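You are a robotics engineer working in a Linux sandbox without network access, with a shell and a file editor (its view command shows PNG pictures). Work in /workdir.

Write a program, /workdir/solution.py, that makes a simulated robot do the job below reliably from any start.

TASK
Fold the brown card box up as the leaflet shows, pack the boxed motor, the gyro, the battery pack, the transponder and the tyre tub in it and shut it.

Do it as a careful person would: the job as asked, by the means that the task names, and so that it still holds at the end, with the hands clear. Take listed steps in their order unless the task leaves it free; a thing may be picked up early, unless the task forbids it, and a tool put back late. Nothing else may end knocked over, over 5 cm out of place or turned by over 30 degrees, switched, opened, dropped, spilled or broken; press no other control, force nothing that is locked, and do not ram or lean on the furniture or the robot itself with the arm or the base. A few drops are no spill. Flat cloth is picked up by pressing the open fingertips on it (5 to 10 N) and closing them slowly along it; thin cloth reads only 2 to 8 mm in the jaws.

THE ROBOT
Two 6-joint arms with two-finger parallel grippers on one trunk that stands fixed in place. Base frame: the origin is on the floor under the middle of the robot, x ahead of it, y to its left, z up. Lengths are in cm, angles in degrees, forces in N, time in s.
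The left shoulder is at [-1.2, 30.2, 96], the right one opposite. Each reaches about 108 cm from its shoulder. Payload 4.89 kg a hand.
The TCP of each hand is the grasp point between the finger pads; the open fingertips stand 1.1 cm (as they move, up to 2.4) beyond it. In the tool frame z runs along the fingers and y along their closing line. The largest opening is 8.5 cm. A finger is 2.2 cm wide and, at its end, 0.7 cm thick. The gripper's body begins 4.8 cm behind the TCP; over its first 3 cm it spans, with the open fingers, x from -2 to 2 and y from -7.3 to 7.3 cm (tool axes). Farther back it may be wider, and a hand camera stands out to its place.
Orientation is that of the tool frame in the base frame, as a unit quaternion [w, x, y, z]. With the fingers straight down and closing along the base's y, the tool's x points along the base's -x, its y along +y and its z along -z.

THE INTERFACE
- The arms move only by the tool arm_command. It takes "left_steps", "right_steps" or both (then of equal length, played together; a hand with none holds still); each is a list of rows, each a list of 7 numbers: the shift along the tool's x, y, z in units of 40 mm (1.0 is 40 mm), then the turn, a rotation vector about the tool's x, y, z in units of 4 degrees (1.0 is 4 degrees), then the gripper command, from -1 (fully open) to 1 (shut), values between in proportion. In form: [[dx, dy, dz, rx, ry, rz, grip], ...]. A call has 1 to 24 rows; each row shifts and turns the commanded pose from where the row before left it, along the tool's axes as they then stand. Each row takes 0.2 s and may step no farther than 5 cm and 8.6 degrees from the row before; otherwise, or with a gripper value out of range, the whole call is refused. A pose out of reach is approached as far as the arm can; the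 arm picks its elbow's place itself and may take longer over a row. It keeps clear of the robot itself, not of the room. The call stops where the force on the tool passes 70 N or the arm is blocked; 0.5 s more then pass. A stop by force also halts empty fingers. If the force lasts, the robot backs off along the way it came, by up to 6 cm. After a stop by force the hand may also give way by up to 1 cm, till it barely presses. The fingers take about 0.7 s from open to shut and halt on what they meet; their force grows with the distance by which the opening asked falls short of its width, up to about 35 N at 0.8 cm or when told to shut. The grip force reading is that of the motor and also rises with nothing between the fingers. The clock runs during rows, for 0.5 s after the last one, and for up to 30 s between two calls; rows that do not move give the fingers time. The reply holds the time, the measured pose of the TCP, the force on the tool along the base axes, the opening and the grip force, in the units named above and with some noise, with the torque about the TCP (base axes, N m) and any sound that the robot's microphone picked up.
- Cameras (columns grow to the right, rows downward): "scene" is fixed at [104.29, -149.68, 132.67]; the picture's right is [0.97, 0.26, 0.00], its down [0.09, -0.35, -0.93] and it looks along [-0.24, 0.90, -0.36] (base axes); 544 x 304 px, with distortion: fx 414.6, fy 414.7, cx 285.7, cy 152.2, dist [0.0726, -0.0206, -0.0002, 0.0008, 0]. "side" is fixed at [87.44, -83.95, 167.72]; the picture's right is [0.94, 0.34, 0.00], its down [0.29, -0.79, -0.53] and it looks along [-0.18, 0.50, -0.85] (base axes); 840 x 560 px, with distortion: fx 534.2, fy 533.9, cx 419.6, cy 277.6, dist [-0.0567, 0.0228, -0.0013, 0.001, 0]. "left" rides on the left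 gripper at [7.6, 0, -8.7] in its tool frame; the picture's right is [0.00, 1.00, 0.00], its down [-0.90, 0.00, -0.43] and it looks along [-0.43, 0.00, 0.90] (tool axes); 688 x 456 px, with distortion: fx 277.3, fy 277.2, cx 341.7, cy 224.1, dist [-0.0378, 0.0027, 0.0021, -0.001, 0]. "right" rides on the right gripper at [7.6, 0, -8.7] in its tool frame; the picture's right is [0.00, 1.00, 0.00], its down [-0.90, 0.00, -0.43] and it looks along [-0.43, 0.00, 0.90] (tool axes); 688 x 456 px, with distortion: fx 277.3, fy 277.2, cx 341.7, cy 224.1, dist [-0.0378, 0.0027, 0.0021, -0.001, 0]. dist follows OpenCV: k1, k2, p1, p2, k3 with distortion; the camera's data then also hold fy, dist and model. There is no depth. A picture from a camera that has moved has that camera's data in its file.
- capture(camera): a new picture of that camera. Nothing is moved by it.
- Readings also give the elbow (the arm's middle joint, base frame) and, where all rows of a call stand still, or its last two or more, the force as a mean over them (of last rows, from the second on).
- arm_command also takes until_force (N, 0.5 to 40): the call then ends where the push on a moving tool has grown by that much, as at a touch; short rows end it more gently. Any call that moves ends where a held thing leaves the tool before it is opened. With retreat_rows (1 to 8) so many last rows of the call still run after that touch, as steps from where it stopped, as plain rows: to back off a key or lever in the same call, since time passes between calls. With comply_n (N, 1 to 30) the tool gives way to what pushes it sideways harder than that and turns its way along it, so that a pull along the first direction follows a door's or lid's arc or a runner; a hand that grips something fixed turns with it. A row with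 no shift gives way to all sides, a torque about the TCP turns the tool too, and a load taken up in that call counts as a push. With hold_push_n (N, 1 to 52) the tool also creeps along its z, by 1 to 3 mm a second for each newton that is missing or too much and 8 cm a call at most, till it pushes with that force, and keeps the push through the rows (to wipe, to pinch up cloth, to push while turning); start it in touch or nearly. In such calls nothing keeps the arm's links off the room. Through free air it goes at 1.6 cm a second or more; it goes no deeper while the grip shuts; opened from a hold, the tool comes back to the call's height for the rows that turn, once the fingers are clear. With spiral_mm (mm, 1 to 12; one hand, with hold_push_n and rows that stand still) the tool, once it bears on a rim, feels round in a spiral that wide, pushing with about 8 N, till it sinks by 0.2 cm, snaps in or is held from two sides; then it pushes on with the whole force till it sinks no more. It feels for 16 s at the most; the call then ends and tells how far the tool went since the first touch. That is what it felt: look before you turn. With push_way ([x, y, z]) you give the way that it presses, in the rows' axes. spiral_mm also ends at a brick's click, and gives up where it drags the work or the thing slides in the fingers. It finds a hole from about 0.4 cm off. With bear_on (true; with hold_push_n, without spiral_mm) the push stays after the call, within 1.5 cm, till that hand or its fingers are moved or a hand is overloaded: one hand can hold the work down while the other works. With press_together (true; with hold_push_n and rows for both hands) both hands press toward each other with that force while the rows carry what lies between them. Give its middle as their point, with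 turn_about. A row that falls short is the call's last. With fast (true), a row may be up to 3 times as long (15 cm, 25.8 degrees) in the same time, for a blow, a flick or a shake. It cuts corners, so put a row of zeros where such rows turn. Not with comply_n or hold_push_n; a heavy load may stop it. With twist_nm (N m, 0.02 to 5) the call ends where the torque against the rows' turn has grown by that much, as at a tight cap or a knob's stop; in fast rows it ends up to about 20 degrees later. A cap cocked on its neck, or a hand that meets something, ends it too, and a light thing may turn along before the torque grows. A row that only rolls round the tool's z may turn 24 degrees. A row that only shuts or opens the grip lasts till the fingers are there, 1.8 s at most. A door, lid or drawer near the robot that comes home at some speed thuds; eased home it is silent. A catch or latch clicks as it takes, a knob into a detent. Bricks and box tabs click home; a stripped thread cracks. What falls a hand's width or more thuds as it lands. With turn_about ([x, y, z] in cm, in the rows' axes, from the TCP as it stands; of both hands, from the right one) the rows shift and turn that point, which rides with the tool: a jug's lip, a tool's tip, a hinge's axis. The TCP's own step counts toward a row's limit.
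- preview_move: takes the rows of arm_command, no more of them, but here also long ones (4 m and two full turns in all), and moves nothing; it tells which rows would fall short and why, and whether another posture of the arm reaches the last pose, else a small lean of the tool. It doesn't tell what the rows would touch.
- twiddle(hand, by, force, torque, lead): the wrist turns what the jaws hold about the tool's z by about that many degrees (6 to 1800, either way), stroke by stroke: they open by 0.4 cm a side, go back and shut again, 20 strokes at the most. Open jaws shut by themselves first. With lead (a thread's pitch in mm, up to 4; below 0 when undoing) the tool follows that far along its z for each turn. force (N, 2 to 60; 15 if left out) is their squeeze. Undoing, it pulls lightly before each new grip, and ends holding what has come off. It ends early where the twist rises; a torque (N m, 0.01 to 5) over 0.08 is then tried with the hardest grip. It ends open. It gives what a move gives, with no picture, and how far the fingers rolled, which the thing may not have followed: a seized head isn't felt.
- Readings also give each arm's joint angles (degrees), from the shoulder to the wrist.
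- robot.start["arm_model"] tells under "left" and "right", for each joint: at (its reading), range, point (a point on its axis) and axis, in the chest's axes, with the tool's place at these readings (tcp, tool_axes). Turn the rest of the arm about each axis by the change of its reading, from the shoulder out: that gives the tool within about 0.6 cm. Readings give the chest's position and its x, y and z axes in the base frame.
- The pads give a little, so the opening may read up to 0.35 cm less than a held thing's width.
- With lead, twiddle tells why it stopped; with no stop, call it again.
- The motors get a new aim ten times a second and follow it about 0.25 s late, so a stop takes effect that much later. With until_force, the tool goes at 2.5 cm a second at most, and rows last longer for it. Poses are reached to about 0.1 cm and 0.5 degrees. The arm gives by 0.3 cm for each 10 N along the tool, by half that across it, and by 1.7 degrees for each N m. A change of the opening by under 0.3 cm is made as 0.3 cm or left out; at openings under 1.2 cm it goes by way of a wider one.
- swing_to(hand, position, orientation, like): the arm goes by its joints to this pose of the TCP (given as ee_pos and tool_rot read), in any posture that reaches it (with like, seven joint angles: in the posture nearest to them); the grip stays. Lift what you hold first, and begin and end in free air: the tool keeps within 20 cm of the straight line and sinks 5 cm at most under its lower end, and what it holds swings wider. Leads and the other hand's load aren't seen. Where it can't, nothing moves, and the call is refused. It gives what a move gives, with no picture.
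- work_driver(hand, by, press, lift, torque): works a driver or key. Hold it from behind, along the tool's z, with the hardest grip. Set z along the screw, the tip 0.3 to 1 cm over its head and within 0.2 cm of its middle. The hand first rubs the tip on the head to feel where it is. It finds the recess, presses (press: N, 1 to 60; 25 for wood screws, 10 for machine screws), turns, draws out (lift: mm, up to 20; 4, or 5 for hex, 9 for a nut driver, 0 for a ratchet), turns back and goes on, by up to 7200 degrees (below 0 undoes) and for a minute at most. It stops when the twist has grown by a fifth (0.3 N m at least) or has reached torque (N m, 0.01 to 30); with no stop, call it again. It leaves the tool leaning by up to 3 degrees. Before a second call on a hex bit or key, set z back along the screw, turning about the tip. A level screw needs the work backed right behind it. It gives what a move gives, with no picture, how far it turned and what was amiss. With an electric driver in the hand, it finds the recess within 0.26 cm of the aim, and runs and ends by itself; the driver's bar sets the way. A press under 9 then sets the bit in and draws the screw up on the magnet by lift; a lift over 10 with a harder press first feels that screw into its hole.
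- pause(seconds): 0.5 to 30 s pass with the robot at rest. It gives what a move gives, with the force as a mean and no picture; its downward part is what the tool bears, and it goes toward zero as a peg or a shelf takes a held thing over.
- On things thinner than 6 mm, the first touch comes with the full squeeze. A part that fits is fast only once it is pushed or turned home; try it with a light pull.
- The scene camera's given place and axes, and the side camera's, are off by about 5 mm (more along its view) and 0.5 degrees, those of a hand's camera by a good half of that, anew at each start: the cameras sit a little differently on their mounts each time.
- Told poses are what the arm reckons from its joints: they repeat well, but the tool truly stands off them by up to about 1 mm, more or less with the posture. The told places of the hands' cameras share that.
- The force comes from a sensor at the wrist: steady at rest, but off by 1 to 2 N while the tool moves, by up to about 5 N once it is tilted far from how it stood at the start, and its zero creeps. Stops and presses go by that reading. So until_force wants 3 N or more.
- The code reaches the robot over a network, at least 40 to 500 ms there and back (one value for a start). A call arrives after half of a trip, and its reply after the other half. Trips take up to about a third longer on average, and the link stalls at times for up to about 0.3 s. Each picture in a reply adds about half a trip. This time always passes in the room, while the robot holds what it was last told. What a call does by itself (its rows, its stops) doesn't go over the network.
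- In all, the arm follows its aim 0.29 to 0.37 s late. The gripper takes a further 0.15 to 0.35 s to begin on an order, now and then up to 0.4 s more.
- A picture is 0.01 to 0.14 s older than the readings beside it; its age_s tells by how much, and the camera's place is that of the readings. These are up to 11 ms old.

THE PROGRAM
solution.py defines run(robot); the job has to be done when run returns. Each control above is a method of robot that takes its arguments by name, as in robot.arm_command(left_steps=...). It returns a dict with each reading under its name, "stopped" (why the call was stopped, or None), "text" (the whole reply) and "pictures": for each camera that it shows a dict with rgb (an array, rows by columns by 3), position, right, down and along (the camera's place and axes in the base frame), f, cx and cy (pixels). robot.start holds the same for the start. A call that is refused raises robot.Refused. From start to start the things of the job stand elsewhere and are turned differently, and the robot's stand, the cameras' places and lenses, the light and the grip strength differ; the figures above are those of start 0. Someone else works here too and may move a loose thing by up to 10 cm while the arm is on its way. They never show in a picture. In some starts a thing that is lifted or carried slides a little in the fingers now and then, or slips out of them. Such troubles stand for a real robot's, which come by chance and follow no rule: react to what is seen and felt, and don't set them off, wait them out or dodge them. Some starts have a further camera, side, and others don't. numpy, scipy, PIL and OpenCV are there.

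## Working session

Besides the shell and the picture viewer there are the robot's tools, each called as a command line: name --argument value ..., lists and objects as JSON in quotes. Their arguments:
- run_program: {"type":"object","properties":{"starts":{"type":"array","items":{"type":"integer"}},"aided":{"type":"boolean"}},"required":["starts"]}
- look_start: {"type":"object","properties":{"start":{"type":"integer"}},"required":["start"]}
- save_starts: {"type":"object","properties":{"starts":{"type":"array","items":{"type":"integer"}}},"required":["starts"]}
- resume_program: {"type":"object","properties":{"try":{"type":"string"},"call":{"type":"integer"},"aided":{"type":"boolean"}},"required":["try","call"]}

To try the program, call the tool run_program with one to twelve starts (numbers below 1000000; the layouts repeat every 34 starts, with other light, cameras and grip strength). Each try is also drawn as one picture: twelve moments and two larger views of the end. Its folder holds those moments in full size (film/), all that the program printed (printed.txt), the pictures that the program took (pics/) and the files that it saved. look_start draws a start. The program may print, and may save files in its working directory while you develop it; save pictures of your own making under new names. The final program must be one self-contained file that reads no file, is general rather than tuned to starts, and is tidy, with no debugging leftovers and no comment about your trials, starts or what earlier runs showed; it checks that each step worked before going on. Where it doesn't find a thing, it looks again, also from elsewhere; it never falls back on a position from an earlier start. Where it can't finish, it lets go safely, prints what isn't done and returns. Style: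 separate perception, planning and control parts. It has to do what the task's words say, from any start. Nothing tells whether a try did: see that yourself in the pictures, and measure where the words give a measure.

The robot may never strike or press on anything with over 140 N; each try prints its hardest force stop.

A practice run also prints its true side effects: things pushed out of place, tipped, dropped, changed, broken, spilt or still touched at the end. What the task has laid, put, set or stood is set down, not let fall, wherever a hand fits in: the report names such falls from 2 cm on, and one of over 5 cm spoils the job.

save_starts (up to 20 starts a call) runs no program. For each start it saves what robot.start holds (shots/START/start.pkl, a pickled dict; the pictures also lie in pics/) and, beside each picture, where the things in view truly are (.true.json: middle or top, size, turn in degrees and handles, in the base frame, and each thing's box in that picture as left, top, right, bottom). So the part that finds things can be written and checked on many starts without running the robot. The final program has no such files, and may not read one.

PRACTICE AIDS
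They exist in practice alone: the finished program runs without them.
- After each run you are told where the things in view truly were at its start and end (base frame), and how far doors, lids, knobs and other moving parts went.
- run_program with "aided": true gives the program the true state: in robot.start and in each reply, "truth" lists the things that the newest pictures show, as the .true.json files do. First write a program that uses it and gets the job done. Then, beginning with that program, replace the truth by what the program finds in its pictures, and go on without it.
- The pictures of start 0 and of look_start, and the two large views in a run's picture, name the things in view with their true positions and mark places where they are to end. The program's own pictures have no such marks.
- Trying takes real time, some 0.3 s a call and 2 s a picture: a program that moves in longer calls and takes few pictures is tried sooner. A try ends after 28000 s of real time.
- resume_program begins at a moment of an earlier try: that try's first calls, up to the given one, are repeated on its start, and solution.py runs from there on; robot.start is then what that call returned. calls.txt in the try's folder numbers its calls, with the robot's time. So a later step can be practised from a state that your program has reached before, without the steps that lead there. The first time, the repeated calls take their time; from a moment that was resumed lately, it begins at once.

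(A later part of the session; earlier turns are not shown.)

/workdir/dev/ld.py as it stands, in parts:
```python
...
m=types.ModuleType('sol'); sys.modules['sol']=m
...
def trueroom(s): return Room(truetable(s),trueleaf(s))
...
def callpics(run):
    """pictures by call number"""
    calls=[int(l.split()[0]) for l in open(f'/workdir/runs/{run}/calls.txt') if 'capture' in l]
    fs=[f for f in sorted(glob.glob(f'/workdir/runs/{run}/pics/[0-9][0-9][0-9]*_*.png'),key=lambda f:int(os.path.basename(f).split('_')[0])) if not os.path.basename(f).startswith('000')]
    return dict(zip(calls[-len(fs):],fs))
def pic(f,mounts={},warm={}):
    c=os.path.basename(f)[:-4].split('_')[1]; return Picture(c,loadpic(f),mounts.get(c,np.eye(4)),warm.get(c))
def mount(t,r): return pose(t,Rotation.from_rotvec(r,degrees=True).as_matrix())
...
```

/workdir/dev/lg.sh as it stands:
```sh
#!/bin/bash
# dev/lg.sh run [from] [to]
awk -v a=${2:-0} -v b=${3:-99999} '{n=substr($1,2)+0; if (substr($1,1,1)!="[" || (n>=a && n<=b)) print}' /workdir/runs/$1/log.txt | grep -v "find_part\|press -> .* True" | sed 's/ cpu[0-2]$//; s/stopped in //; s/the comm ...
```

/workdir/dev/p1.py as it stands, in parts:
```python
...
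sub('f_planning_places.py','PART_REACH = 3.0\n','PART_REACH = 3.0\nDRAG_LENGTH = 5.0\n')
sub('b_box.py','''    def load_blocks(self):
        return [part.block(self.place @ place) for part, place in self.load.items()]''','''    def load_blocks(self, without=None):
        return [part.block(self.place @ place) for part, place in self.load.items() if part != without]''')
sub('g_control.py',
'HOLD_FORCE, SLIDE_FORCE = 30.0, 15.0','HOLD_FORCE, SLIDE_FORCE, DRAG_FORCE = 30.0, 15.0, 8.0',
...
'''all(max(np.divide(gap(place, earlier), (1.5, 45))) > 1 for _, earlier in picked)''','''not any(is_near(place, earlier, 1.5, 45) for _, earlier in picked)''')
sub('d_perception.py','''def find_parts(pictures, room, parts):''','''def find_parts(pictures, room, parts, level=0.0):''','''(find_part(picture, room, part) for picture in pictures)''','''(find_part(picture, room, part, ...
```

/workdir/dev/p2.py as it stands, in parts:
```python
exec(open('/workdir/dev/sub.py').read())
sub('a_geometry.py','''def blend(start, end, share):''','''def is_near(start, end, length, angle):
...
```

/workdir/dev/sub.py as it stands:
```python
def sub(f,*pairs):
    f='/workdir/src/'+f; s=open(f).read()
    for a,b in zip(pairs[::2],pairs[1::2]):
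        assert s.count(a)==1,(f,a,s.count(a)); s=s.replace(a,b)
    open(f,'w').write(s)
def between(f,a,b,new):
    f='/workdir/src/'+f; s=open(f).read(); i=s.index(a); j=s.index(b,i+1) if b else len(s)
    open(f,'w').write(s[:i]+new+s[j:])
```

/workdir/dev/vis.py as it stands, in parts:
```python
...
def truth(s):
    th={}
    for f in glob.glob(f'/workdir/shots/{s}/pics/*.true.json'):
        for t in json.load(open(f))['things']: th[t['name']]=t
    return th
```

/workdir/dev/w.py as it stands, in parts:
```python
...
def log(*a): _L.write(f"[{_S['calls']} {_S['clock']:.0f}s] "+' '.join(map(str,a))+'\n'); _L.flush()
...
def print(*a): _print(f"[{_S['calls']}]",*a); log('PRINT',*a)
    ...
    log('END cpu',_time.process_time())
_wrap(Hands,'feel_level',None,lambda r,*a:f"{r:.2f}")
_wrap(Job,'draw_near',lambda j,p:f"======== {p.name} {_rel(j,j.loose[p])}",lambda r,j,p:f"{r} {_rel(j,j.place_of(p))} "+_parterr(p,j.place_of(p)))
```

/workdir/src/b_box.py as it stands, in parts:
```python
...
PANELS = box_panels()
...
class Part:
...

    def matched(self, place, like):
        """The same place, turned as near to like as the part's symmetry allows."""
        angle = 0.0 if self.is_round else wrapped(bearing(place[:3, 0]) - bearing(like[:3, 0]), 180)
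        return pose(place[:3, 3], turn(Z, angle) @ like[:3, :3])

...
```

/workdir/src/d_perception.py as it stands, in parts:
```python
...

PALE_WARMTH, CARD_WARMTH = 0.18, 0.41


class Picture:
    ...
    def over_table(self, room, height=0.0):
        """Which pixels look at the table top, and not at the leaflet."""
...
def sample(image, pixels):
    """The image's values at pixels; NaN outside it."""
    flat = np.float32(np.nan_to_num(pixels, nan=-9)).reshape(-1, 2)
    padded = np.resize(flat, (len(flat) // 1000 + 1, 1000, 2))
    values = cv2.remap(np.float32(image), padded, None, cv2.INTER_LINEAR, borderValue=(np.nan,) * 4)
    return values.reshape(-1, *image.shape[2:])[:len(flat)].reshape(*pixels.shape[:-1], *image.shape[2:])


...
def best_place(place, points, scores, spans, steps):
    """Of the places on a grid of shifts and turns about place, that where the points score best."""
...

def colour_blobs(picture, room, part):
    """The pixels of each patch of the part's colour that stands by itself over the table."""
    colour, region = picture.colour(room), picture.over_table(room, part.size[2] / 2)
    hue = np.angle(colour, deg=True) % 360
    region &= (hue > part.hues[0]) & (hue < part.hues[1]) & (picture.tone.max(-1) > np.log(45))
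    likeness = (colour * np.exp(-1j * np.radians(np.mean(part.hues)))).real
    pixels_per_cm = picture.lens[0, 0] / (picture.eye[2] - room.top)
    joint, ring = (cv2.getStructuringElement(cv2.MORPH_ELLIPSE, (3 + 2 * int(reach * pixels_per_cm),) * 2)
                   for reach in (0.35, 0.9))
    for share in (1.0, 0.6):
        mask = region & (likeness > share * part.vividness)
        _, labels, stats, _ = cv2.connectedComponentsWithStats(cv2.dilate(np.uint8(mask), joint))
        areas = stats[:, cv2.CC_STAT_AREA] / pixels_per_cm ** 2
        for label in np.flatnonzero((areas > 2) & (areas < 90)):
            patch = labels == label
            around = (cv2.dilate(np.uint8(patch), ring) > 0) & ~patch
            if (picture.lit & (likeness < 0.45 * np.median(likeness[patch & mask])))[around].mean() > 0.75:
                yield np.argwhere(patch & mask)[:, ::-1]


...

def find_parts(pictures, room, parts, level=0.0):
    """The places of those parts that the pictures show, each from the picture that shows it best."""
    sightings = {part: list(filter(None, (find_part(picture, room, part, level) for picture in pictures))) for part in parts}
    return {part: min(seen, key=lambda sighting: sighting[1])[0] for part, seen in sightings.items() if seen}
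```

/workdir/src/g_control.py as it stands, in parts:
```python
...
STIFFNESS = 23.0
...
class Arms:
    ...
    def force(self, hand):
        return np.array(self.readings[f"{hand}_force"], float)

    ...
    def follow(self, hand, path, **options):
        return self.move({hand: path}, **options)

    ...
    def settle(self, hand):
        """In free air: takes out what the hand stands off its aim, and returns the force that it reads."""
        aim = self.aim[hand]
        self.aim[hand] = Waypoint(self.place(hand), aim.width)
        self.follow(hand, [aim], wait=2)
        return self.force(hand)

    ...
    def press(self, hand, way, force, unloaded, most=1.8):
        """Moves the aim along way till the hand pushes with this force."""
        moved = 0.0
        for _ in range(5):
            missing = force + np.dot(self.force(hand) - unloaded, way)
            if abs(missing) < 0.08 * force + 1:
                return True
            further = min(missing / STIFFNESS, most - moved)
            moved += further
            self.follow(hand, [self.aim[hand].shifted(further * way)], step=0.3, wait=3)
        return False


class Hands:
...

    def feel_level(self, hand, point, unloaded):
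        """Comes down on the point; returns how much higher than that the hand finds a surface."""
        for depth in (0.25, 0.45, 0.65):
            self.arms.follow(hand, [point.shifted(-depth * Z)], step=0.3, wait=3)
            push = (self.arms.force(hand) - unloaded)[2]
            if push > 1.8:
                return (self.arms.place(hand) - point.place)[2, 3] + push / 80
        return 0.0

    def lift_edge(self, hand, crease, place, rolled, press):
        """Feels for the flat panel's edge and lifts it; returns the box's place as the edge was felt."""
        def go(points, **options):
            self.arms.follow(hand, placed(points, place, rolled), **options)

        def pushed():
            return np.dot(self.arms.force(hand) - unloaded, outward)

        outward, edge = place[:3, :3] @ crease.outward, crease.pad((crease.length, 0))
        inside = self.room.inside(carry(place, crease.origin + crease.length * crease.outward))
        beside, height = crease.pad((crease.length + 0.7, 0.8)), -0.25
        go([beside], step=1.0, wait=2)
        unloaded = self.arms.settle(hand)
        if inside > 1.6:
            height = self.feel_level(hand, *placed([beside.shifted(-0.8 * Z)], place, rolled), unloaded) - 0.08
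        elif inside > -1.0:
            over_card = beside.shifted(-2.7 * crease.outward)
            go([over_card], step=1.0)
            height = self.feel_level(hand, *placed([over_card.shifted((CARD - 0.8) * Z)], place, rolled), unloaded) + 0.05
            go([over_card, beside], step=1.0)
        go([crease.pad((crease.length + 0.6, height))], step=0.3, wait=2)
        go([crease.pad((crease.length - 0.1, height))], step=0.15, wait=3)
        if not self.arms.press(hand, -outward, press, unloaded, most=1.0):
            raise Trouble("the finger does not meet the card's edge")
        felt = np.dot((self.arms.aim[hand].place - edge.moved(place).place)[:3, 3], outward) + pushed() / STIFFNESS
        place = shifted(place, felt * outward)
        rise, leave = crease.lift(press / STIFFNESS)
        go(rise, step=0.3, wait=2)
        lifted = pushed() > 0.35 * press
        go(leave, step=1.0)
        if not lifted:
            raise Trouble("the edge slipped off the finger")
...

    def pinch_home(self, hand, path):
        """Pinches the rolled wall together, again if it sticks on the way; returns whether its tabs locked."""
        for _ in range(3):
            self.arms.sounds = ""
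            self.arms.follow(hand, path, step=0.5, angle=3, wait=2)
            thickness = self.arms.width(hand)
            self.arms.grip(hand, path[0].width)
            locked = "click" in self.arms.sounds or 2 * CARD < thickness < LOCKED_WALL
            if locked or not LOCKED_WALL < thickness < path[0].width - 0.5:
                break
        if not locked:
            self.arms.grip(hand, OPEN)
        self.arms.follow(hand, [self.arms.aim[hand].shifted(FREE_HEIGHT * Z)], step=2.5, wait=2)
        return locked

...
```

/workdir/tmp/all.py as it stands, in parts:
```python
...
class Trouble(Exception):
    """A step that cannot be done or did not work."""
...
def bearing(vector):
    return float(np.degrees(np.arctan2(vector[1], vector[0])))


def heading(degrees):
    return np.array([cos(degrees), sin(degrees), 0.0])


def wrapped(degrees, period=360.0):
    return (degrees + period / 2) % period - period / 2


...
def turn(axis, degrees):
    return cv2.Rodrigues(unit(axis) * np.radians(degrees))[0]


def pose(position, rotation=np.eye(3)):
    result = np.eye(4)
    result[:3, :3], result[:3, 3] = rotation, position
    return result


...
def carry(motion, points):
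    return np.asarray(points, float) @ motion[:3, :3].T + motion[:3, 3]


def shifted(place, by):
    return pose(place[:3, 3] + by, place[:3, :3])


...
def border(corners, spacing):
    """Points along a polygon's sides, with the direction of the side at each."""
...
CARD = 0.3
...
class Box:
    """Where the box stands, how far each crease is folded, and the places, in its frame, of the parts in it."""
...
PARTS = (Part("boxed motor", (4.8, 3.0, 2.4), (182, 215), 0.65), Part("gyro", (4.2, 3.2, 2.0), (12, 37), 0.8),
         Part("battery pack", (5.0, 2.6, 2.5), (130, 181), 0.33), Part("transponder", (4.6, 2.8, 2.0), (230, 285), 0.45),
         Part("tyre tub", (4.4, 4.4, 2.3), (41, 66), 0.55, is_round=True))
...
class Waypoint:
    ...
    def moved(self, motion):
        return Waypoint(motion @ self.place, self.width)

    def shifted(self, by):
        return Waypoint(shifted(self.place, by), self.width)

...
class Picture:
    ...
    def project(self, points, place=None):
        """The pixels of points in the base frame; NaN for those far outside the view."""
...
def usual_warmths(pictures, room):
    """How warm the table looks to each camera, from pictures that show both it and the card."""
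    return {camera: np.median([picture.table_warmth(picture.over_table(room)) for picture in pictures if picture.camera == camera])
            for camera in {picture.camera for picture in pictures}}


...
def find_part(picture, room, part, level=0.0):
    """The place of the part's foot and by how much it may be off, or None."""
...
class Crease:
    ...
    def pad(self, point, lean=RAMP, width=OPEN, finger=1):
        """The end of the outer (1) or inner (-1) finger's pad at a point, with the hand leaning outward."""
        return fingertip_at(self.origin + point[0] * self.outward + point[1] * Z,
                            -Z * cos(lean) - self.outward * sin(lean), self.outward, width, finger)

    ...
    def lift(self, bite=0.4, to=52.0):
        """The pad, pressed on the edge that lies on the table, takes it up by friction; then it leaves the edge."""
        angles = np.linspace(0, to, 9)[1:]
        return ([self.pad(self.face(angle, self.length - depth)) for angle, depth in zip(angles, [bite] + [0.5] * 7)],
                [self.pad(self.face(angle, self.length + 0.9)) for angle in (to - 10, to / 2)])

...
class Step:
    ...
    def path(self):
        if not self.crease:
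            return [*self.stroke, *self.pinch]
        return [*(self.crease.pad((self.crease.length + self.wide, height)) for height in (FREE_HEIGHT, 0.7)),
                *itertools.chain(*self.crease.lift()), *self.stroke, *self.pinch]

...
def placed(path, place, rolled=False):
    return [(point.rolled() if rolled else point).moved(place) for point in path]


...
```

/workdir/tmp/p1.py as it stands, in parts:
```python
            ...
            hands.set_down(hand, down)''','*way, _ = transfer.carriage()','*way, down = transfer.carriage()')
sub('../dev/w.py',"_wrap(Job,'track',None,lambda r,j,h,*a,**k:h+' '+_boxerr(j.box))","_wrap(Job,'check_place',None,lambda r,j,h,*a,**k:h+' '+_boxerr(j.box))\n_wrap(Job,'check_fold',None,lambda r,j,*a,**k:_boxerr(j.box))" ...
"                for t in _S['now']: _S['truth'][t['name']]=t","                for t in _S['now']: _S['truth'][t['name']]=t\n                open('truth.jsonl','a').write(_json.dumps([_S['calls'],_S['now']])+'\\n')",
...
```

View /workdir/tmp/m.png

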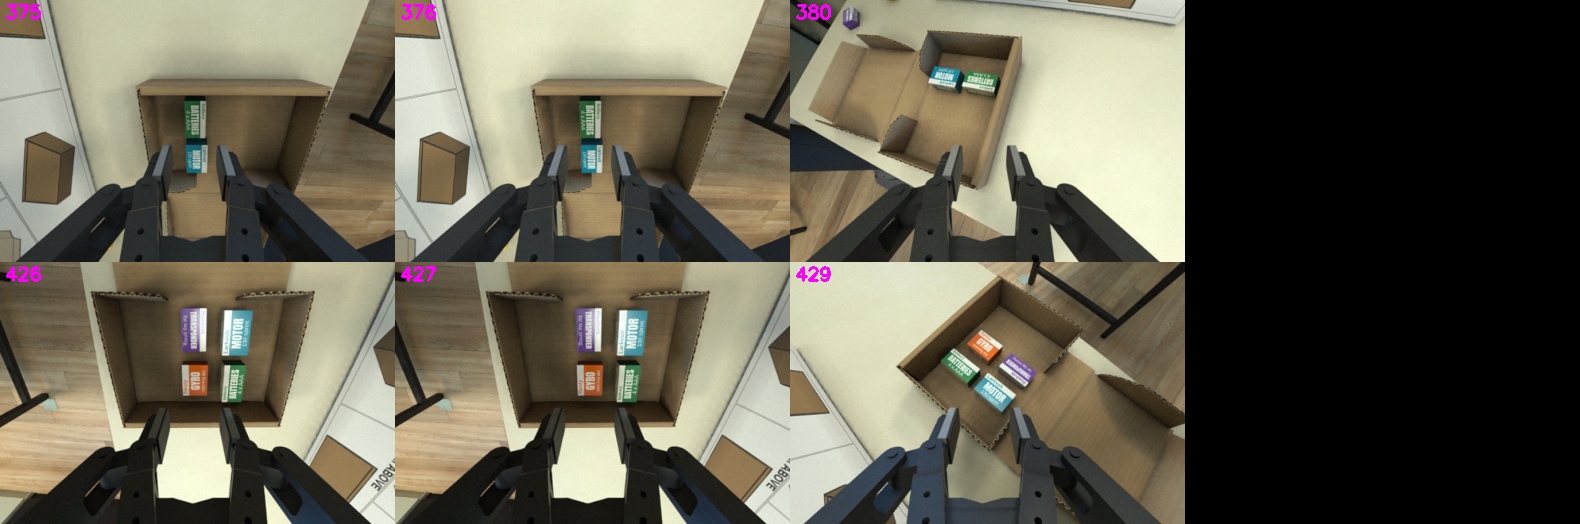

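resume_program --try "068_start10" --call 42 --aided true

```text
start 10: the program ran to its end; ended at 241 s after 65 calls; force stops 0; side effects: none; picture: runs/069_start10/film.png
truly, at the start (base frame, cm): brown card box middle [75.3, -29.3, 74.1], turned 49.0 degrees; boxed motor middle [97.3, -43.6, 75.2], turned 50.0 degrees; brown card box inside top [75.1, -29.2, 74.3], turned 49.0 degrees; gyro middle [106.4, -42.3, 75.0], turned -1.0 degrees; battery pack middle [91.7, -52.4, 75.2], turned 55.0 degrees; transponder middle [45.5, -9.7, 75.0], turned -46.0 degrees; tyre tub middle [54.4, 7.3, 75.1], turned 108.0 degrees; brown card box left back ear middle [59.8, -32.0, 74.1], turned to 0.0 degrees (shut 90.0, open 0.0); brown card box lid flap middle [53.8, -10.6, 74.1], turned to 0.0 degrees (shut 90.0, open 0.0); brown card box left side middle [67.3, -38.5, 74.1], turned to 0.0 degrees (shut 90.0, open 0.0); brown card box left lid wing middle [53.1, -24.7, 74.1], turned to 0.0 degrees (shut 90.0, open 0.0); brown card box right lid wing middle [67.7, -7.9, 74.1], turned to 0.0 degrees (shut 90.0, open 0.0); brown card box lid middle [60.6, -16.5, 74.1], turned to 0.0 degrees (shut 90.0, open 0.0); brown card box left front ear middle [74.8, -45.1, 74.1], turned to -0.0 degrees (shut 90.0, open 0.0); brown card box right back ear middle [75.8, -13.6, 74.1], turned to 0.0 degrees (shut 90.0, open 0.0); brown card box back wall middle [67.7, -22.7, 74.1], turned to -0.0 degrees (shut 90.0, open 0.0)
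truly, at the end (base frame, cm): brown card box middle [70.8, -29.3, 74.1], turned 48.0 degrees; boxed motor middle [97.3, -43.6, 75.2], turned 50.0 degrees; brown card box inside top [70.7, -29.2, 74.3], turned 48.0 degrees; gyro middle [106.4, -42.3, 75.0], turned -1.0 degrees; battery pack middle [91.7, -52.4, 75.2], turned 55.0 degrees; transponder middle [43.2, 4.9, 75.0], turned -44.0 degrees; tyre tub middle [54.4, 7.3, 75.1], turned 108.0 degrees; brown card box back wall middle [63.3, -22.7, 74.2], turned to 0.0 degrees (shut 90.0, open 0.0); brown card box right side middle [78.9, -20.2, 74.2], turned to 0.2 degrees (shut 90.0, open 0.0); brown card box right back ear middle [71.5, -13.6, 74.2], turned to 0.2 degrees (shut 90.0, open 0.0); brown card box left side middle [62.6, -38.4, 74.2], turned to 0.3 degrees (shut 90.0, open 0.0); brown card box left back ear middle [55.3, -31.8, 74.2], turned to 0.2 degrees (shut 90.0, open 0.0); brown card box left front ear middle [70.1, -45.1, 74.2], turned to -0.0 degrees (shut 90.0, open 0.0); brown card box front wall middle [78.2, -36.0, 74.2], turned to 0.0 degrees (shut 90.0, open 0.0); brown card box lid middle [56.3, -16.4, 74.2], turned to -0.0 degrees (shut 90.0, open 0.0); brown card box right front ear middle [86.4, -26.9, 74.2], turned to -0.0 degrees (shut 90.0, open 0.0)
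truly, parts that move: brown card box left back ear turns from 90 (shut) to 0 (open) degrees: 0 at the start, 0 to 0.2 on the way, 0.2 at the end; brown card box lid flap turns from 90 (shut) to 0 (open) degrees: 0 at the start, 0 to 0 on the way, -0 at the end; brown card box left side turns from 90 (shut) to 0 (open) degrees: 0 at the start, 0 to 0.4 on the way, 0.3 at the end; brown card box left lid wing turns from 90 (shut) to 0 (open) degrees: 0 at the start, 0 to 0 on the way, 0 at the end; brown card box right lid wing turns from 90 (shut) to 0 (open) degrees: 0 at the start, 0 to 0 on the way, 0 at the end; brown card box lid turns from 90 (shut) to 0 (open) degrees: 0 at the start, -0.1 to 0 on the way, -0 at the end; brown card box left front ear turns from 90 (shut) to 0 (open) degrees: -0 at the start, -0 to -0 on the way, -0 at the end; brown card box right back ear turns from 90 (shut) to 0 (open) degrees: 0 at the start, 0 to 0.2 on the way, 0.2 at the end
```

```bash
cd /workdir; grep -v "press\|check_place" runs/069_start10/log.txt | cut -c1-300
```

```text
[42 0s] take_up ======== fold the left side up
[54 150s] take_up -> right rolled False hold [5.65 4.62 2.95] lean 32 cpu1
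[54 150s] inside true -0.5054963732446325 believed -0.5054963732446325
[63 164s] card h0.4(x-1.95 z0.40 F-0.0 0.4) h0.3(x-1.96 z0.33 F0.0 0.7) h0.2(x-1.96 z0.28 F0.8 3.0) h0.1(x-1.97 z0.27 F0.7 4.1) h0(x-1.93 z0.22 F1.4 6.1) h-0.1(x-1.90 z0.19 F2.5 8.0)
[71 178s] h 0.1 (x0.64 z0.07 F0.3 0.0) (x0.26 z0.09 F0.0 0.0) (x0.07 z0.13 F0.2 0.0) (x-0.10 z0.08 F0.4 0.1) (x-0.15 z0.09 F4.6 -0.4) (x-0.15 z0.03 F7.4 0.6) (x-0.23 z0.04 F11.1 -0.7)
[79 192s] h 0.04 (x0.63 z0.05 F0.2 -0.1) (x0.29 z0.06 F0.0 -0.2) (x0.07 z-0.04 F0.3 0.0) (x-0.13 z0.02 F0.4 -0.2) (x-0.17 z-0.01 F2.8 0.4) (x-0.20 z0.01 F7.5 -0.2) (x-0.22 z-0.04 F10.5 0.6)
[87 205s] h -0.02 (x0.64 z-0.10 F-0.2 -0.3) (x0.23 z-0.04 F-0.2 -0.1) (x0.05 z-0.02 F0.3 0.2) (x-0.09 z-0.11 F0.4 -0.1) (x-0.16 z-0.06 F2.3 0.0) (x-0.19 z-0.09 F6.1 1.0) (x-0.21 z-0.07 F8.6 -0.2)
[95 219s] h -0.08 (x0.69 z-0.14 F-0.1 -0.1) (x0.27 z-0.14 F0.5 0.1) (x0.10 z-0.14 F0.3 -0.5) (x-0.06 z-0.16 F0.6 0.1) (x-0.21 z-0.13 F2.3 0.2) (x-0.22 z-0.15 F5.8 0.8) (x-0.24 z-0.16 F8.6 0.9)
[103 232s] h -0.16 (x0.68 z-0.18 F-0.4 -0.1) (x0.30 z-0.22 F0.4 -0.3) (x0.07 z-0.22 F0.4 -0.1) (x-0.05 z-0.24 F0.4 0.1) (x-0.20 z-0.25 F0.9 0.0) (x-0.22 z-0.24 F4.0 -0.3) (x-0.26 z-0.28 F8.4 0.3)
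```

```bash
cd /workdir/dev; cat > e12.py <<'EOF'
exec(open('/workdir/dev/sub.py').read())
between('g_control.py','    def feel_level(','    def pinch_home(','''    def feel_level(self, hand, point, unloaded):
        """Comes down on the point; returns how much higher than that the hand finds a surface, or None."""
        for depth in (0.25, 0.45):
            self.arms.follow(hand, [point.shifted(-depth * Z)], step=0.3, wait=3)
            push = (self.arms.force(hand) - unloaded)[2]
            if push > 1.8:
                return (self.arms.place(hand) - point.place)[2, 3] + push / 80
        return None

    def lift_edge(self, hand, crease, place, rolled, press):
        """Feels for the flat panel's edge and lifts it; returns the box's place as the edge was felt."""
        def go(points, **options):
            self.arms.follow(hand, placed(points, place, rolled), **options)

        def pushed():
            return np.dot(self.arms.force(hand) - unloaded, outward)

        def press_on_edge():
            if not self.arms.press(hand, -outward, press, unloaded, most=1.0):
                raise Trouble("the finger does not meet the card's edge")

        outward, edge = place[:3, :3] @ crease.outward, crease.pad((crease.length, 0))
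        beside = edge.shifted(0.6 * crease.outward)
        go([beside.shifted(0.8 * Z)], step=1.0, wait=2)
        unloaded = self.arms.settle(hand)
        table = self.feel_level(hand, *placed([beside], place, rolled), unloaded)
        height = -0.2 if table is None else table - 0.08
        go([beside.shifted(height * Z)], step=0.3, wait=2)
        go([crease.pad((crease.length - 0.1, height))], step=0.15, wait=3)
        press_on_edge()
        if table is None:
            # Beyond the table's rim it may be the rim that stopped the finger, so it slides up over that.
            self.arms.follow(hand, [self.arms.aim[hand].shifted(0.3 * Z)], step=0.1, wait=3)
            press_on_edge()
        felt = np.dot((self.arms.aim[hand].place - edge.moved(place).place)[:3, 3], outward) + pushed() / STIFFNESS
        place = shifted(place, felt * outward)
        rise, leave = crease.lift(press / STIFFNESS)
        go(rise, step=0.3, wait=2)
        lifted = pushed() > 0.35 * press
        go(leave, step=1.0)
        if not lifted:
            raise Trouble("the edge slipped off the finger")
        return place

''')
sub('g_control.py',"shifted(further * way)], step=0.3, wait=3)","shifted(further * way)], step=0.15, wait=3)")
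sub('../dev/w.py','''lambda r,*a:f"{r:.2f}")''','''lambda r,*a:f"{r}"[:6])''')
EOF
python e12.py; cd ..; W=260 dev/lg.sh 068_start0 440 520; sed -n 460,470p runs/068_start0/calls.txt
```

```text
[441 1168s] check_place -> right boxerr [ 0.14 -0.17] 0.1
[447 1180s] check_place -> left boxerr [ 0.14 -0.17] 0.1
[449 1184s] take_up -> left rolled False hold [ 0.   -8.53  7.71] lean 25
[456 1202s] fold_state -> {back: 10} n1 truth {wall top: 87, front wall: 89, inner wall: 92, left front ear: 90, right front ear: 90, left side: 90, right side: 90, left back ear: 93, right back ear: 93}
[456 1202s] fold_state -> {back: 12} n1 truth {wall top: 87, front wall: 89, inner wall: 92, left front ear: 90, right front ear: 90, left side: 90, right side: 90, left back ear: 93, right back ear: 93}
[456 1202s] check_fold -> boxerr [0.24 0.06] -0.1
[456 1202s] take_up ======== shut the box
[458 1205s] check_place -> right boxerr [0.24 0.06] -0.1
[464 1216s] check_place -> left boxerr [0.24 0.06] -0.1
[466 1220s] take_up -> left rolled False hold [ 0.   -8.53  7.71] lean 25
[467 1222s] STOP row 6 (right hand): the force on the tool passed its limit at 70 N (the readings are from after the stop); {left: ([-1.,  2., -1.])}
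[468 1223s] PRINT Mishap: row 6 (right hand): the force on the tool passed its limit at 70 N (the readings are from after the stop); the commanded pose is now the measured one.
[473 1234s] fold_state -> {back: 12, lid: 0, flap: 55} n1 truth {lid flap: 54, left lid wing: 95, right lid wing: 96, back wall: 12, right back ear: 93, right side: 90, wall top: 88, left back ear: 93}
[473 1234s] fold_state -> {back: 14, lid: 0, flap: 55} n1 truth {lid flap: 54, left lid wing: 95, right lid wing: 96, back wall: 12, right back ear: 93, right side: 90, wall top: 88, left back ear: 93}
[476 1247s] fold_state -> {back: 14, lid: 0, flap: 55} n2 truth {lid flap: 54, left side: 90, left back ear: 93, left lid wing: 95, right lid wing: 96, left front ear: 90, wall top: 88, inner wall: 91}
[476 1247s] fold_state -> {back: 14, lid: 0, flap: 55} n2 truth {lid flap: 54, left side: 90, left back ear: 93, left lid wing: 95, right lid wing: 96, left front ear: 90, wall top: 88, inner wall: 91}
[478 1254s] fold_state -> {back: 12, lid: 0, flap: 55} n3 truth {lid flap: 54, wall top: 88, front wall: 89, inner wall: 91, left front ear: 90, left lid wing: 95, right lid wing: 96, right front ear: 90}
[478 1254s] fold_state -> {back: 14, lid: 0, flap: 55} n3 truth {lid flap: 54, wall top: 88, front wall: 89, inner wall: 91, left front ear: 90, left lid wing: 95, right lid wing: 96, right front ear: 90}
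[478 1254s] check_fold TROUBLE the card has not stayed as it should on trying to shut the box
[480 1261s] extra views {lid flap: 54, lid: 0, left lid wing: 95, right lid wing: 96, wall top: 88, inner wall: 91, front wall: 89, right front ear: 90, left front ear: 90}
[480 1261s] PRINT Mishap: the card has not stayed as it should on trying to shut the box.
[485 1271s] survey -> boxerr [-0.34 -0.19] -1.1 at (47.8,14.2,91) 
[485 1271s] take_up ======== shut the box
[489 1286s] check_place -> right boxerr [-0.34 -0.19] -1.1
[495 1298s] check_place -> left boxerr [-0.34 -0.19] -1.1
[497 1302s] take_up -> left rolled False hold [ 0.   -8.53  7.71] lean 25
[509 1353s] fold_state -> {back: 87, lid: 86, flap: 89} n1 truth {lid: 95, right back ear: 90, right lid wing: 96, right side: 90, back wall: 88, wall top: 90, right front ear: 90, left back ear: 90, inner wall: 89}
[509 1353s] fold_state -> {back: 87, lid: 88, flap: 89} n1 truth {lid: 95, right back ear: 90, right lid wing: 96, right side: 90, back wall: 88, wall top: 90, right front ear: 90, left back ear: 90, inner wall: 89}
[512 1364s] fold_state -> {back: 87, lid: 92, flap: 89} n2 truth {left back ear: 90, left lid wing: 95, left side: 90, lid: 95, back wall: 88, left front ear: 90, wall top: 90, lid flap: 85, inner wall: 89}
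[512 1364s] fold_state -> {back: 87, lid: 92, flap: 89} n2 truth {left back ear: 90, left lid wing: 95, left side: 90, lid: 95, back wall: 88, left front ear: 90, wall top: 90, lid flap: 85, inner wall: 89}
[512 1364s] check_fold -> boxerr [0.16 0.09] -0.3 cpu5
[514 1368s] extra views {left back ear: 90, left lid wing: 95, left side: 90, lid: 95, back wall: 88, wall top: 90, right lid wing: 96, right side: 90, left front ear: 90}
[514 1368s] PRINT The box is folded, packed and shut.
[514 1368s] END cpu 77.847703259
460 1208.1 s arm_command
461 1210.2 s arm_command
462 1212.2 s arm_command
463 1216.4 s arm_command
464 1216.5 s capture
465 1218.8 s arm_command
466 1220.1 s arm_command
467 1221.8 s arm_command
468 1223.3 s arm_command
469 1226.1 s arm_command
470 1227.6 s arm_command
```

```bash
cd /workdir/dev; cat tl.py; cat > pd.py <<'EOF'
"""dataset of part sightings: dev/pd.py builds tmp/pd.pkl"""
from tl import *
import re
out=[]
for run in sorted(os.path.basename(r) for pat in sys.argv[1:] for r in glob.glob(f'/workdir/runs/{pat}_start*')):
    st=int(run.split('start')[1]); room=trueroom(st); txt=open(f'/workdir/runs/{run}/log.txt').read(); mo={}
    for c,t,q in re.findall(r"'(left|right)': \(array\(\[(.*?)\]\), array\(\[(.*?)\]\)",txt): mo[c]=mount(eval(t),eval(q))
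    C=callpics(run); c=int(re.findall(r'\[(\d+) \d+s\] calibrate',txt)[-1]); warm=usual_warmths([pic(C[n]) for n in C if n<=c][-4:],room)
    T={n:{t['name']:t for t in TT} for n,TT in map(json.loads,open(f'/workdir/runs/{run}/truth.jsonl'))}; box=None
    for n in sorted(T):
        box=T[n].get('brown card box',box)
        for l in re.findall(rf"\[{n} \d+s\] find_part -> (left|right) (\w+(?: \w+)??) (err|none)",txt):
            cam,name,res=l
            if n in C and cam in C[n] and name in T[n] and not re.search(rf"\[{n} \d+s\] survey",txt):
                t=T[n][name]; part=next(p for p in PARTS if p.name==name); lev=t['centre'][2]-74-part.size[2]/2
                item=(run,n,C[n],mo,warm,name,t,lev,box)
                if not any(o[0]==run and o[1]==n and o[5]==name for o in out[-12:]): out.append(item)
pickle.dump(out,open('/workdir/tmp/pd.pkl','wb')); print(len(out),sum(o[7]>.15 for o in out))
EOF
python pd.py 066 068; cat > pe.py <<'EOF'
from tl import *
D=pickle.load(open('/workdir/tmp/pd.pkl','rb')); bad=[]; errs=[]
for i,(run,n,f,mo,warm,name,t,lev,box) in enumerate(D):
    if len(sys.argv)>1 and (lev>.15)!=(sys.argv[1]=='in'): continue
    st=int(run.split('start')[1]); room=trueroom(st); p=pic(f,mo,warm); part=next(q for q in PARTS if q.name==name)
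    P=pose([*t['centre'][:2],74+lev],turn(Z,t['yaw'])); u=p.project(carry(P,part.corners))
    if not np.isfinite(u).all() or u.min()<0 or (u>(688,456)).any() or lev>1: continue
    r=find_part(p,room,part,CARD*(lev>.15))
    e=(np.linalg.norm(r[0][:2,3]-P[:2,3]),0 if part.is_round else abs(wrapped(bearing(r[0][:3,0])-t['yaw'],180))) if r else None
    if e: errs.append(e)
    if not e or e[0]>.5 or e[1]>10:
        c=np.int32(u.mean(0)); im=cv2.copyMakeBorder(np.uint8(p.rgb[:,:,::-1]),60,60,80,80,0)[c[1]:c[1]+120,c[0]:c[0]+160]
        im=cv2.resize(im,(200,150)); cv2.putText(im,f"{i} {name[:3]} "+(f"{e[0]:.1f} {e[1]:.0f}" if e else 'none'),(2,12),0,.45,(255,255,255),1); bad.append(im)
errs=np.array(errs); print('found',len(errs),'bad',len(bad),'median',np.median(errs,0),'p90',np.percentile(errs,90,0))
while len(bad)%7: bad.append(bad[0]*0)
if bad: cv2.imwrite('/workdir/tmp/m.png',np.vstack([np.hstack(bad[i:i+7]) for i in range(0,min(len(bad),49),7)]))
EOF
time python pe.py in
```

```text
from ld import *
NM={'left side':'left','right side':'right','front wall':'front','wall top':'top','inner wall':'inner','back wall':'back','left lid wing':'left wing','right lid wing':'right wing','lid flap':'flap','tuck flap':'flap'}
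def truths(run):
    """call -> Box (accumulated truth)"""
    out={};folds={};place=None
    for l in open(f'/workdir/runs/{run}/truth.jsonl'):
        n,T=json.loads(l)
        for t in T:
            if t['name']=='brown card box': place=pose([*t['centre'][:2],74],turn(Z,t['yaw']))
            elif 'now' in t:
                k=t['name'].replace('brown card box ',''); folds[NM.get(k,k)]=t['now']
        out[n]=Box(place,dict(folds))
    return out
import re
def mounts_of(run):
    mo={}
    for c,t,q in re.findall(r"'(left|right)': \(array\(\[(.*?)\]\), array\(\[(.*?)\]\)",open(f'/workdir/runs/{run}/log.txt').read()): mo[c]=mount(eval(t),eval(q))
    return mo
def fine_truths(run):
    """call -> Box with load, yaw refined by pivots, and loose parts"""
    out={};folds={};place=None;parts={};base=None
    for l in open(f'/workdir/runs/{run}/truth.jsonl'):
        n,T=json.loads(l); ds=[]
        for t in T:
            if t['name']=='brown card box':
                if base!=(t['centre'][:2],t['yaw']): base=(t['centre'][:2],t['yaw']); D=[]
            elif 'now' in t:
                k=t['name'].replace('brown card box ',''); folds[NM.get(k,k)]=t['now']
            for p in PARTS:
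                if t['name']==p.name: parts[p]=pose([*t['centre'][:2],74],turn(Z,t['yaw']))
        if base is None: continue
        for t in T:
            loc={'back wall':(0,7.4),'left side':(-9.65,0),'right side':(9.65,0),'front wall':(0,-7.4)}.get(t['name'][15:])
            if loc: D.append(np.clip(wrapped(bearing(np.array(t['pivot'][:2])-base[0])-bearing(loc)-base[1]),-.5,.5))
        place=pose([*base[0],74],turn(Z,base[1]+(np.mean(D) if D else 0)))
        load={p:shifted(np.linalg.inv(place)@M,CARD*Z) for p,M in parts.items() if abs((np.linalg.inv(place)@M)[0,3])<9 and abs((np.linalg.inv(place)@M)[1,3])<7}
        out[n]=Box(place,dict(folds),load)
    return out
def setup(run):
    """room as estimated, truths, pictures by call (lazy), log"""
    st=int(run.split('start')[1]); T=fine_truths(run); C=callpics(run); root=run
    while os.path.exists(f'/workdir/runs/{root}/parent'): root=open(f'/workdir/runs/{root}/parent').read().split()[0]
    R=callpics(root); log=open(f'/workdir/runs/{root}/log.txt').read(); mo=mounts_of(root)
    first=[p for p in runpics(root,0,0) if p.camera!='side']; c0,*_,c=[int(x) for x in re.findall(r'\[(\d+) \d+s\] calibrate',log)]
    room=find_room(first+[pic(R[n]) for n in R if n<=c0][:2]); warm=usual_warmths([pic(R[n]) for n in R if n<=c][-4:],room)
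    return room,T,C,(lambda n:pic(C[n],mo,warm if n>c else {})),open(f'/workdir/runs/{run}/log.txt').read()
631 232
found 127 bad 138 median [0.35 2.15] p90 [0.62 6.15]
real	0m36.331s
user	0m35.970s
sys	0m0.582s
```

View /workdir/tmp/m.png

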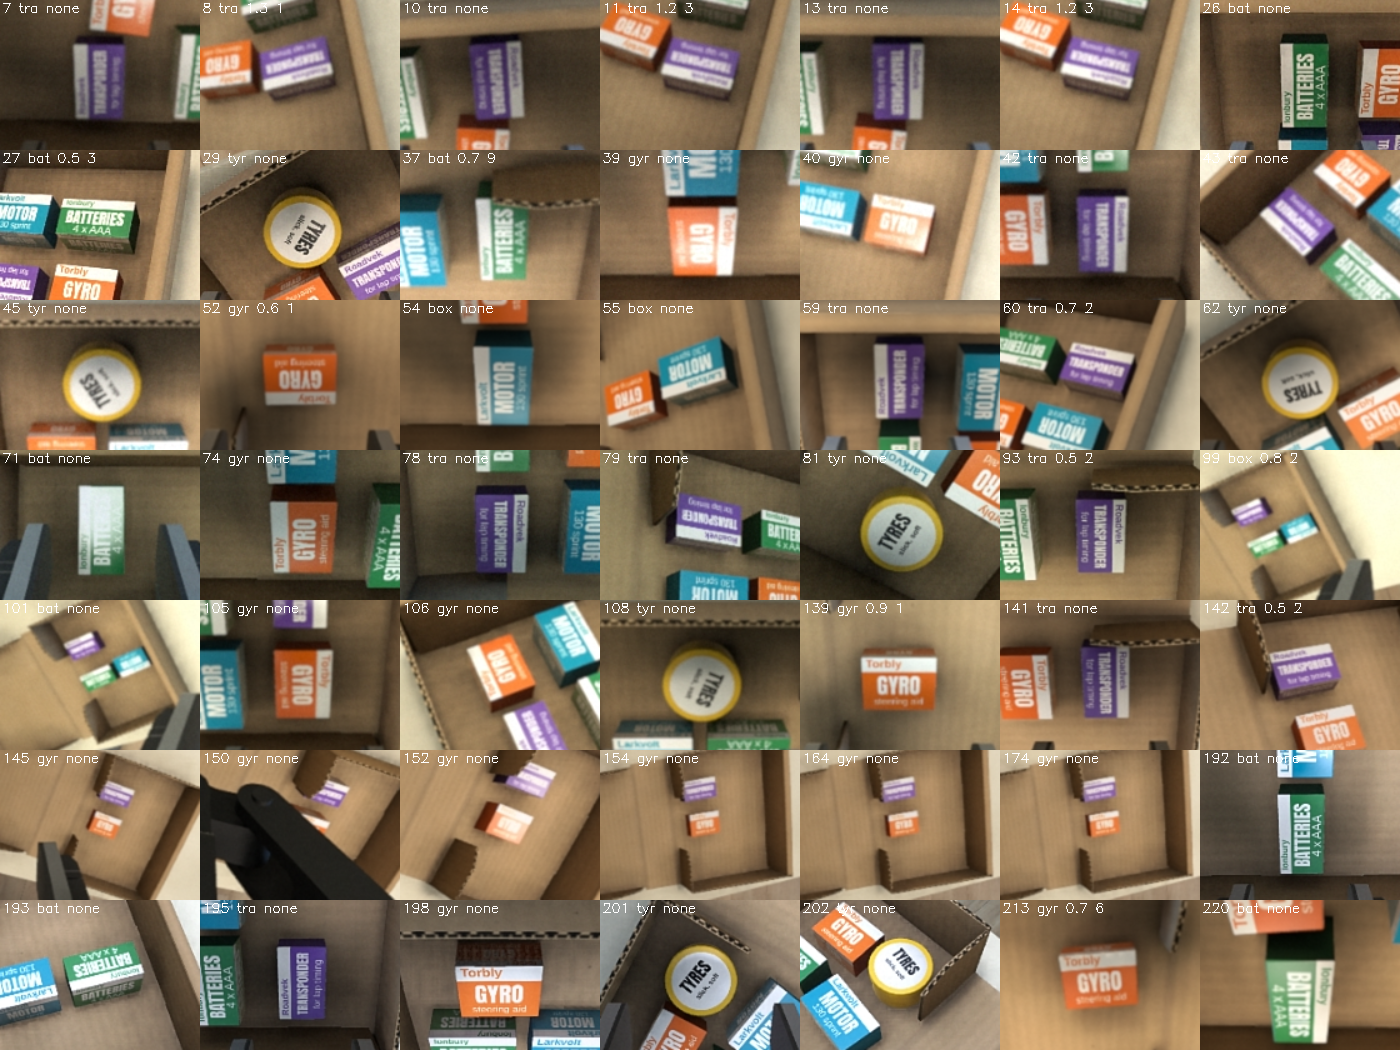

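```bash
cd /workdir/dev; cat > e12.py <<'EOF'
exec(open('/workdir/dev/sub.py').read())
between('d_perception.py','def colour_blobs(','    pixels_per_cm =','''def part_colour(colour, part):
    """Which pixels have the part's hue, and how far their colour goes toward the part's."""
    hue = np.angle(colour, deg=True) % 360
    return (hue > part.hues[0]) & (hue < part.hues[1]), (colour * np.exp(-1j * np.radians(np.mean(part.hues)))).real


def colour_blobs(picture, room, part):
    """The pixels of each patch of the part's colour that stands by itself over the table."""
    region, likeness = part_colour(picture.colour(room), part)
    region &= picture.over_table(room, part.size[2] / 2) & (picture.tone.max(-1) > np.log(45))
''')
sub('d_perception.py','''def find_parts(''','''def find_packed(picture, room, box, part):
    """The place of the part's foot on the box's floor, from its colour and its white label, and its doubt; or None."""
    colour = picture.colour(room)
    floor = picture.project(carry(box.place, PANELS["floor"].dots))
    seen = sample(np.dstack([colour.real, colour.imag, picture.tone[..., 2]]), floor)
    if np.isfinite(seen[:, 0]).mean() < 0.4:
        return None
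    warmth, greenness, brightness = np.nanmedian(seen, 0)
    colour += CARD_COLOUR - complex(warmth, greenness)
    has_hue, likeness = part_colour(colour, part)
    own = has_hue * np.clip(3 * np.abs(colour - CARD_COLOUR) / max(0.5, abs(part_tint(part) - CARD_COLOUR)) - 1.5, 0, 1) * (likeness > 0.6 * part.vividness)
    white = (np.abs(colour - WHITE) < 0.3) & (picture.tone[..., 2] > brightness + 0.15)
    image = np.dstack([own, np.maximum(own, white)])
    top, ring = part.top_dots, part.ring
    points = np.concatenate([top, ring, ring + part.size[2] * Z])

    def shares(points):
        values = np.nan_to_num(sample(image, picture.project(points)))
        inside, outside = values[:, :len(top)].mean(1), values[:, len(top):, 1].reshape(len(points), 2, -1).min(1).mean(1)
        return inside[:, 0], inside[:, 1], outside

    def scores(points):
        tinted, covered, outside = shares(points)
        return 2 * np.minimum(tinted, 0.2) + covered - 0.6 * outside

    place, spin = shifted(box.place, CARD * Z), 0 if part.is_round else 1
    for spans, steps in (((8, 6, 90 * spin), (0.5, 0.5, 15)), ((0.6, 0.6, 10 * spin), (0.1, 0.1, 2.5))):
        place = best_place(place, points, scores, spans, steps)
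    return place, [float(v[0]) for v in shares(carry(place, points)[None])], image


def part_tint(part):
    return part.vividness * np.exp(1j * np.radians(np.mean(part.hues)))


def find_parts(''','PALE_WARMTH, CARD_WARMTH = 0.18, 0.41','PALE_WARMTH, CARD_WARMTH = 0.18, 0.41\nCARD_COLOUR, WHITE = 0.45+0.25j, -0.15-0.15j')
sub('b_box.py','''    def matched(self''','''    def outline(self, grown):
        """Points round the part's foot, so far outside it."""
        if self.is_round:
            return np.array([(self.size[0] / 2 + grown) * heading(angle) for angle in range(0, 360, 15)])
        return border((np.multiply(self.size, (0.5, 0.5, 0)) + (grown, grown, 0)) * [(1, 1, 0), (-1, 1, 0), (-1, -1, 0), (1, -1, 0)], 0.6)[0]

    @cached_property
    def ring(self):
        return self.outline(0.2)

    @cached_property
    def top_dots(self):
        return np.concatenate([self.outline(-0.2), self.outline(-0.8)]) + self.size[2] * Z

    def matched(self''')
EOF
python e12.py; cat > pc.py <<'EOF'
from tl import *
D=pickle.load(open('/workdir/tmp/pd.pkl','rb')); rows=[]
for i,(run,n,f,mo,warm,name,t,lev,box) in enumerate(D):
    if not .15<lev<1 or i%3: continue
    st=int(run.split('start')[1]); room=trueroom(st); p=pic(f,mo,warm); part=next(q for q in PARTS if q.name==name)
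    P=pose([*t['centre'][:2],74+lev],turn(Z,t['yaw'])); B=pose([*box['centre'][:2],74],turn(Z,box['yaw']))
    c=p.colour(room); im=np.dstack([c.real,c.imag,p.tone[...,2]])
    fl=np.nanmedian(sample(im,p.project(carry(B,PANELS['floor'].dots))),0)
    g=np.array([(x*part.size[0]/2,y*part.size[1]/2,part.size[2]) for x in np.linspace(-.85,.85,25) for y in np.linspace(-.85,.85,25) if not part.is_round or x*x+y*y<.85])
    v=sample(im,p.project(carry(P,g))); v=v[np.isfinite(v[:,0])]-fl
    if len(v)<50: continue
    o=np.argsort(v[:,2]); rows.append((name,fl,np.median(v[o[-len(o)//6:]],0),np.median(v[o[:len(o)//6]],0) if name[0] in 'gt' and name!='transponder' else np.median(v[np.argsort(-np.hypot(v[:,0],v[:,1]))[:len(o)//4]],0)))
for p in PARTS:
    R=[r for r in rows if r[0]==p.name]; print(p.name,len(R))
    for k,l in ((1,'floor'),(2,'white-fl'),(3,'own-fl')): print('  ',l,*np.percentile([r[k] for r in R],(5,50,95),0))
EOF
python pc.py
```

```text
boxed motor 18
   floor [0.39 0.22 4.05] [0.44 0.26 4.33] [0.52 0.33 4.53]
   white-fl [-1.   -0.56  0.97] [-0.86 -0.49  1.09] [-0.64 -0.42  1.32]
   own-fl [-2.84 -0.78  0.55] [-2.29 -0.66  0.8 ] [-1.45 -0.54  1.02]
gyro 19
   floor [0.36 0.2  3.94] [0.45 0.28 4.29] [0.51 0.33 4.55]
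   white-fl [-0.65 -0.48  0.71] [-0.42 -0.35  0.99] [-0.19 -0.24  1.33]
   own-fl [ 0.19 -0.15 -0.73] [ 1.29  0.68 -0.25] [1.75 1.12 0.42]
battery pack 12
   floor [0.35 0.19 4.2 ] [0.45 0.25 4.27] [0.49 0.29 4.56]
   white-fl [-0.69 -0.45  0.9 ] [-0.65 -0.41  1.07] [-0.57 -0.33  1.26]
   own-fl [-1.5  -0.08  0.07] [-1.2   0.07  0.4 ] [-0.96  0.24  0.55]
transponder 22
   floor [0.41 0.24 4.08] [0.44 0.26 4.29] [0.51 0.31 4.51]
   white-fl [-0.65 -0.73  0.87] [-0.62 -0.64  1.01] [-0.56 -0.51  1.18]
   own-fl [-0.71 -1.49  0.44] [-0.62 -1.23  0.75] [-0.57 -1.06  0.86]
tyre tub 13
   floor [0.31 0.16 3.98] [0.42 0.27 4.23] [0.49 0.3  4.58]
   white-fl [-0.7  -0.5   0.85] [-0.51 -0.39  1.07] [-0.43 -0.29  1.29]
   own-fl [ 0.23  0.61 -0.44] [ 0.55  0.9  -0.03] [0.77 1.17 0.43]
```

```bash
cd /workdir/dev; cat > e12.py <<'EOF'
exec(open('/workdir/dev/sub.py').read())
between('d_perception.py','    has_hue, likeness = part_colour(colour, part)','    image = np.dstack([own','''    has_hue, likeness = part_colour(colour, part)
    own = (has_hue & (likeness > part.vividness)) * np.clip(4 * np.abs(colour - CARD_COLOUR) - 1.2, 0, 1)
    white = (np.abs(colour) < 0.8) * np.clip(4 * (picture.tone[..., 2] - brightness) - 1.6, 0, 1)
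''')
between('d_perception.py','def part_tint(','def find_parts(','')
sub('d_perception.py','CARD_COLOUR, WHITE = 0.45+0.25j, -0.15-0.15j','CARD_COLOUR = 0.44 + 0.26j')
EOF
python e12.py; cat > pf.py <<'EOF'
from tl import *
D=pickle.load(open('/workdir/tmp/pd.pkl','rb')); bad=[]; errs=[]; sh=[]; fp=[]; t0=time.time()
for i,(run,n,f,mo,warm,name,t,lev,box) in enumerate(D):
    if not .15<lev<1: continue
    st=int(run.split('start')[1]); room=trueroom(st); p=pic(f,mo,warm); part=next(q for q in PARTS if q.name==name)
    B=Box(pose([*box['centre'][:2],74],turn(Z,box['yaw'])))
    P=pose([*t['centre'][:2],74+lev],turn(Z,t['yaw'])); u=p.project(carry(P,part.corners))
    if not np.isfinite(u).all() or u.min()<0 or (u>(688,456)).any(): continue
    r=find_packed(p,room,B,part)
    e=(np.linalg.norm(r[0][:2,3]-P[:2,3]),0 if part.is_round else abs(wrapped(bearing(r[0][:3,0])-t['yaw'],180))) if r else None
    if e: errs.append(e); sh.append((name,*r[1])) if e[0]<.5 else 0
    if not e or e[0]>.45 or e[1]>8:
        c=np.int32(u.mean(0)); full=np.uint8(p.rgb[:,:,::-1]).copy()
        if r:
            for q in p.project(carry(r[0],part.top_dots)): cv2.circle(full,tuple(np.int32(q)),0,(0,0,255))
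        im=cv2.copyMakeBorder(full,60,60,80,80,0)[c[1]:c[1]+120,c[0]:c[0]+160]
        im=cv2.resize(im,(200,150)); cv2.putText(im,f"{i} {name[:3]} "+(f"{e[0]:.1f} {e[1]:.0f}" if e else 'none'),(2,12),0,.45,(255,255,255),1)
        if r: cv2.putText(im,str(np.round(r[1],2)),(2,145),0,.45,(255,255,255),1)
        bad.append(im)
errs=np.array(errs); print('found',len(errs),'bad',len(bad),'median',np.median(errs,0),'p90',np.percentile(errs,90,0),time.time()-t0)
for p in PARTS: print(p.name,*np.percentile([s[1:] for s in sh if s[0]==p.name],(0,10,50,100),0))
while len(bad)%7: bad.append(bad[0]*0)
if bad: cv2.imwrite('/workdir/tmp/m.png',np.vstack([np.hstack(bad[i:i+7]) for i in range(0,min(len(bad),42),7)]))
EOF
python pf.py
```

```text
found 231 bad 20 median [0.23 1.  ] p90 [0.39 4.  ] 33.510080337524414
boxed motor [0.22 0.96 0.  ] [0.63 0.99 0.  ] [0.71 1.   0.  ] [0.78 1.   0.09]
gyro [0.14 0.75 0.  ] [0.34 0.83 0.  ] [0.62 0.96 0.03] [0.71 1.   0.22]
battery pack [0.01 0.91 0.  ] [0.34 0.99 0.  ] [0.59 1.   0.  ] [0.68 1.   0.08]
transponder [0.55 0.88 0.  ] [0.68 0.98 0.  ] [0.73 1.   0.  ] [0.84 1.   0.11]
tyre tub [0.35 0.85 0.  ] [0.36 0.92 0.  ] [0.5  0.99 0.01] [0.5  1.   0.13]
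```

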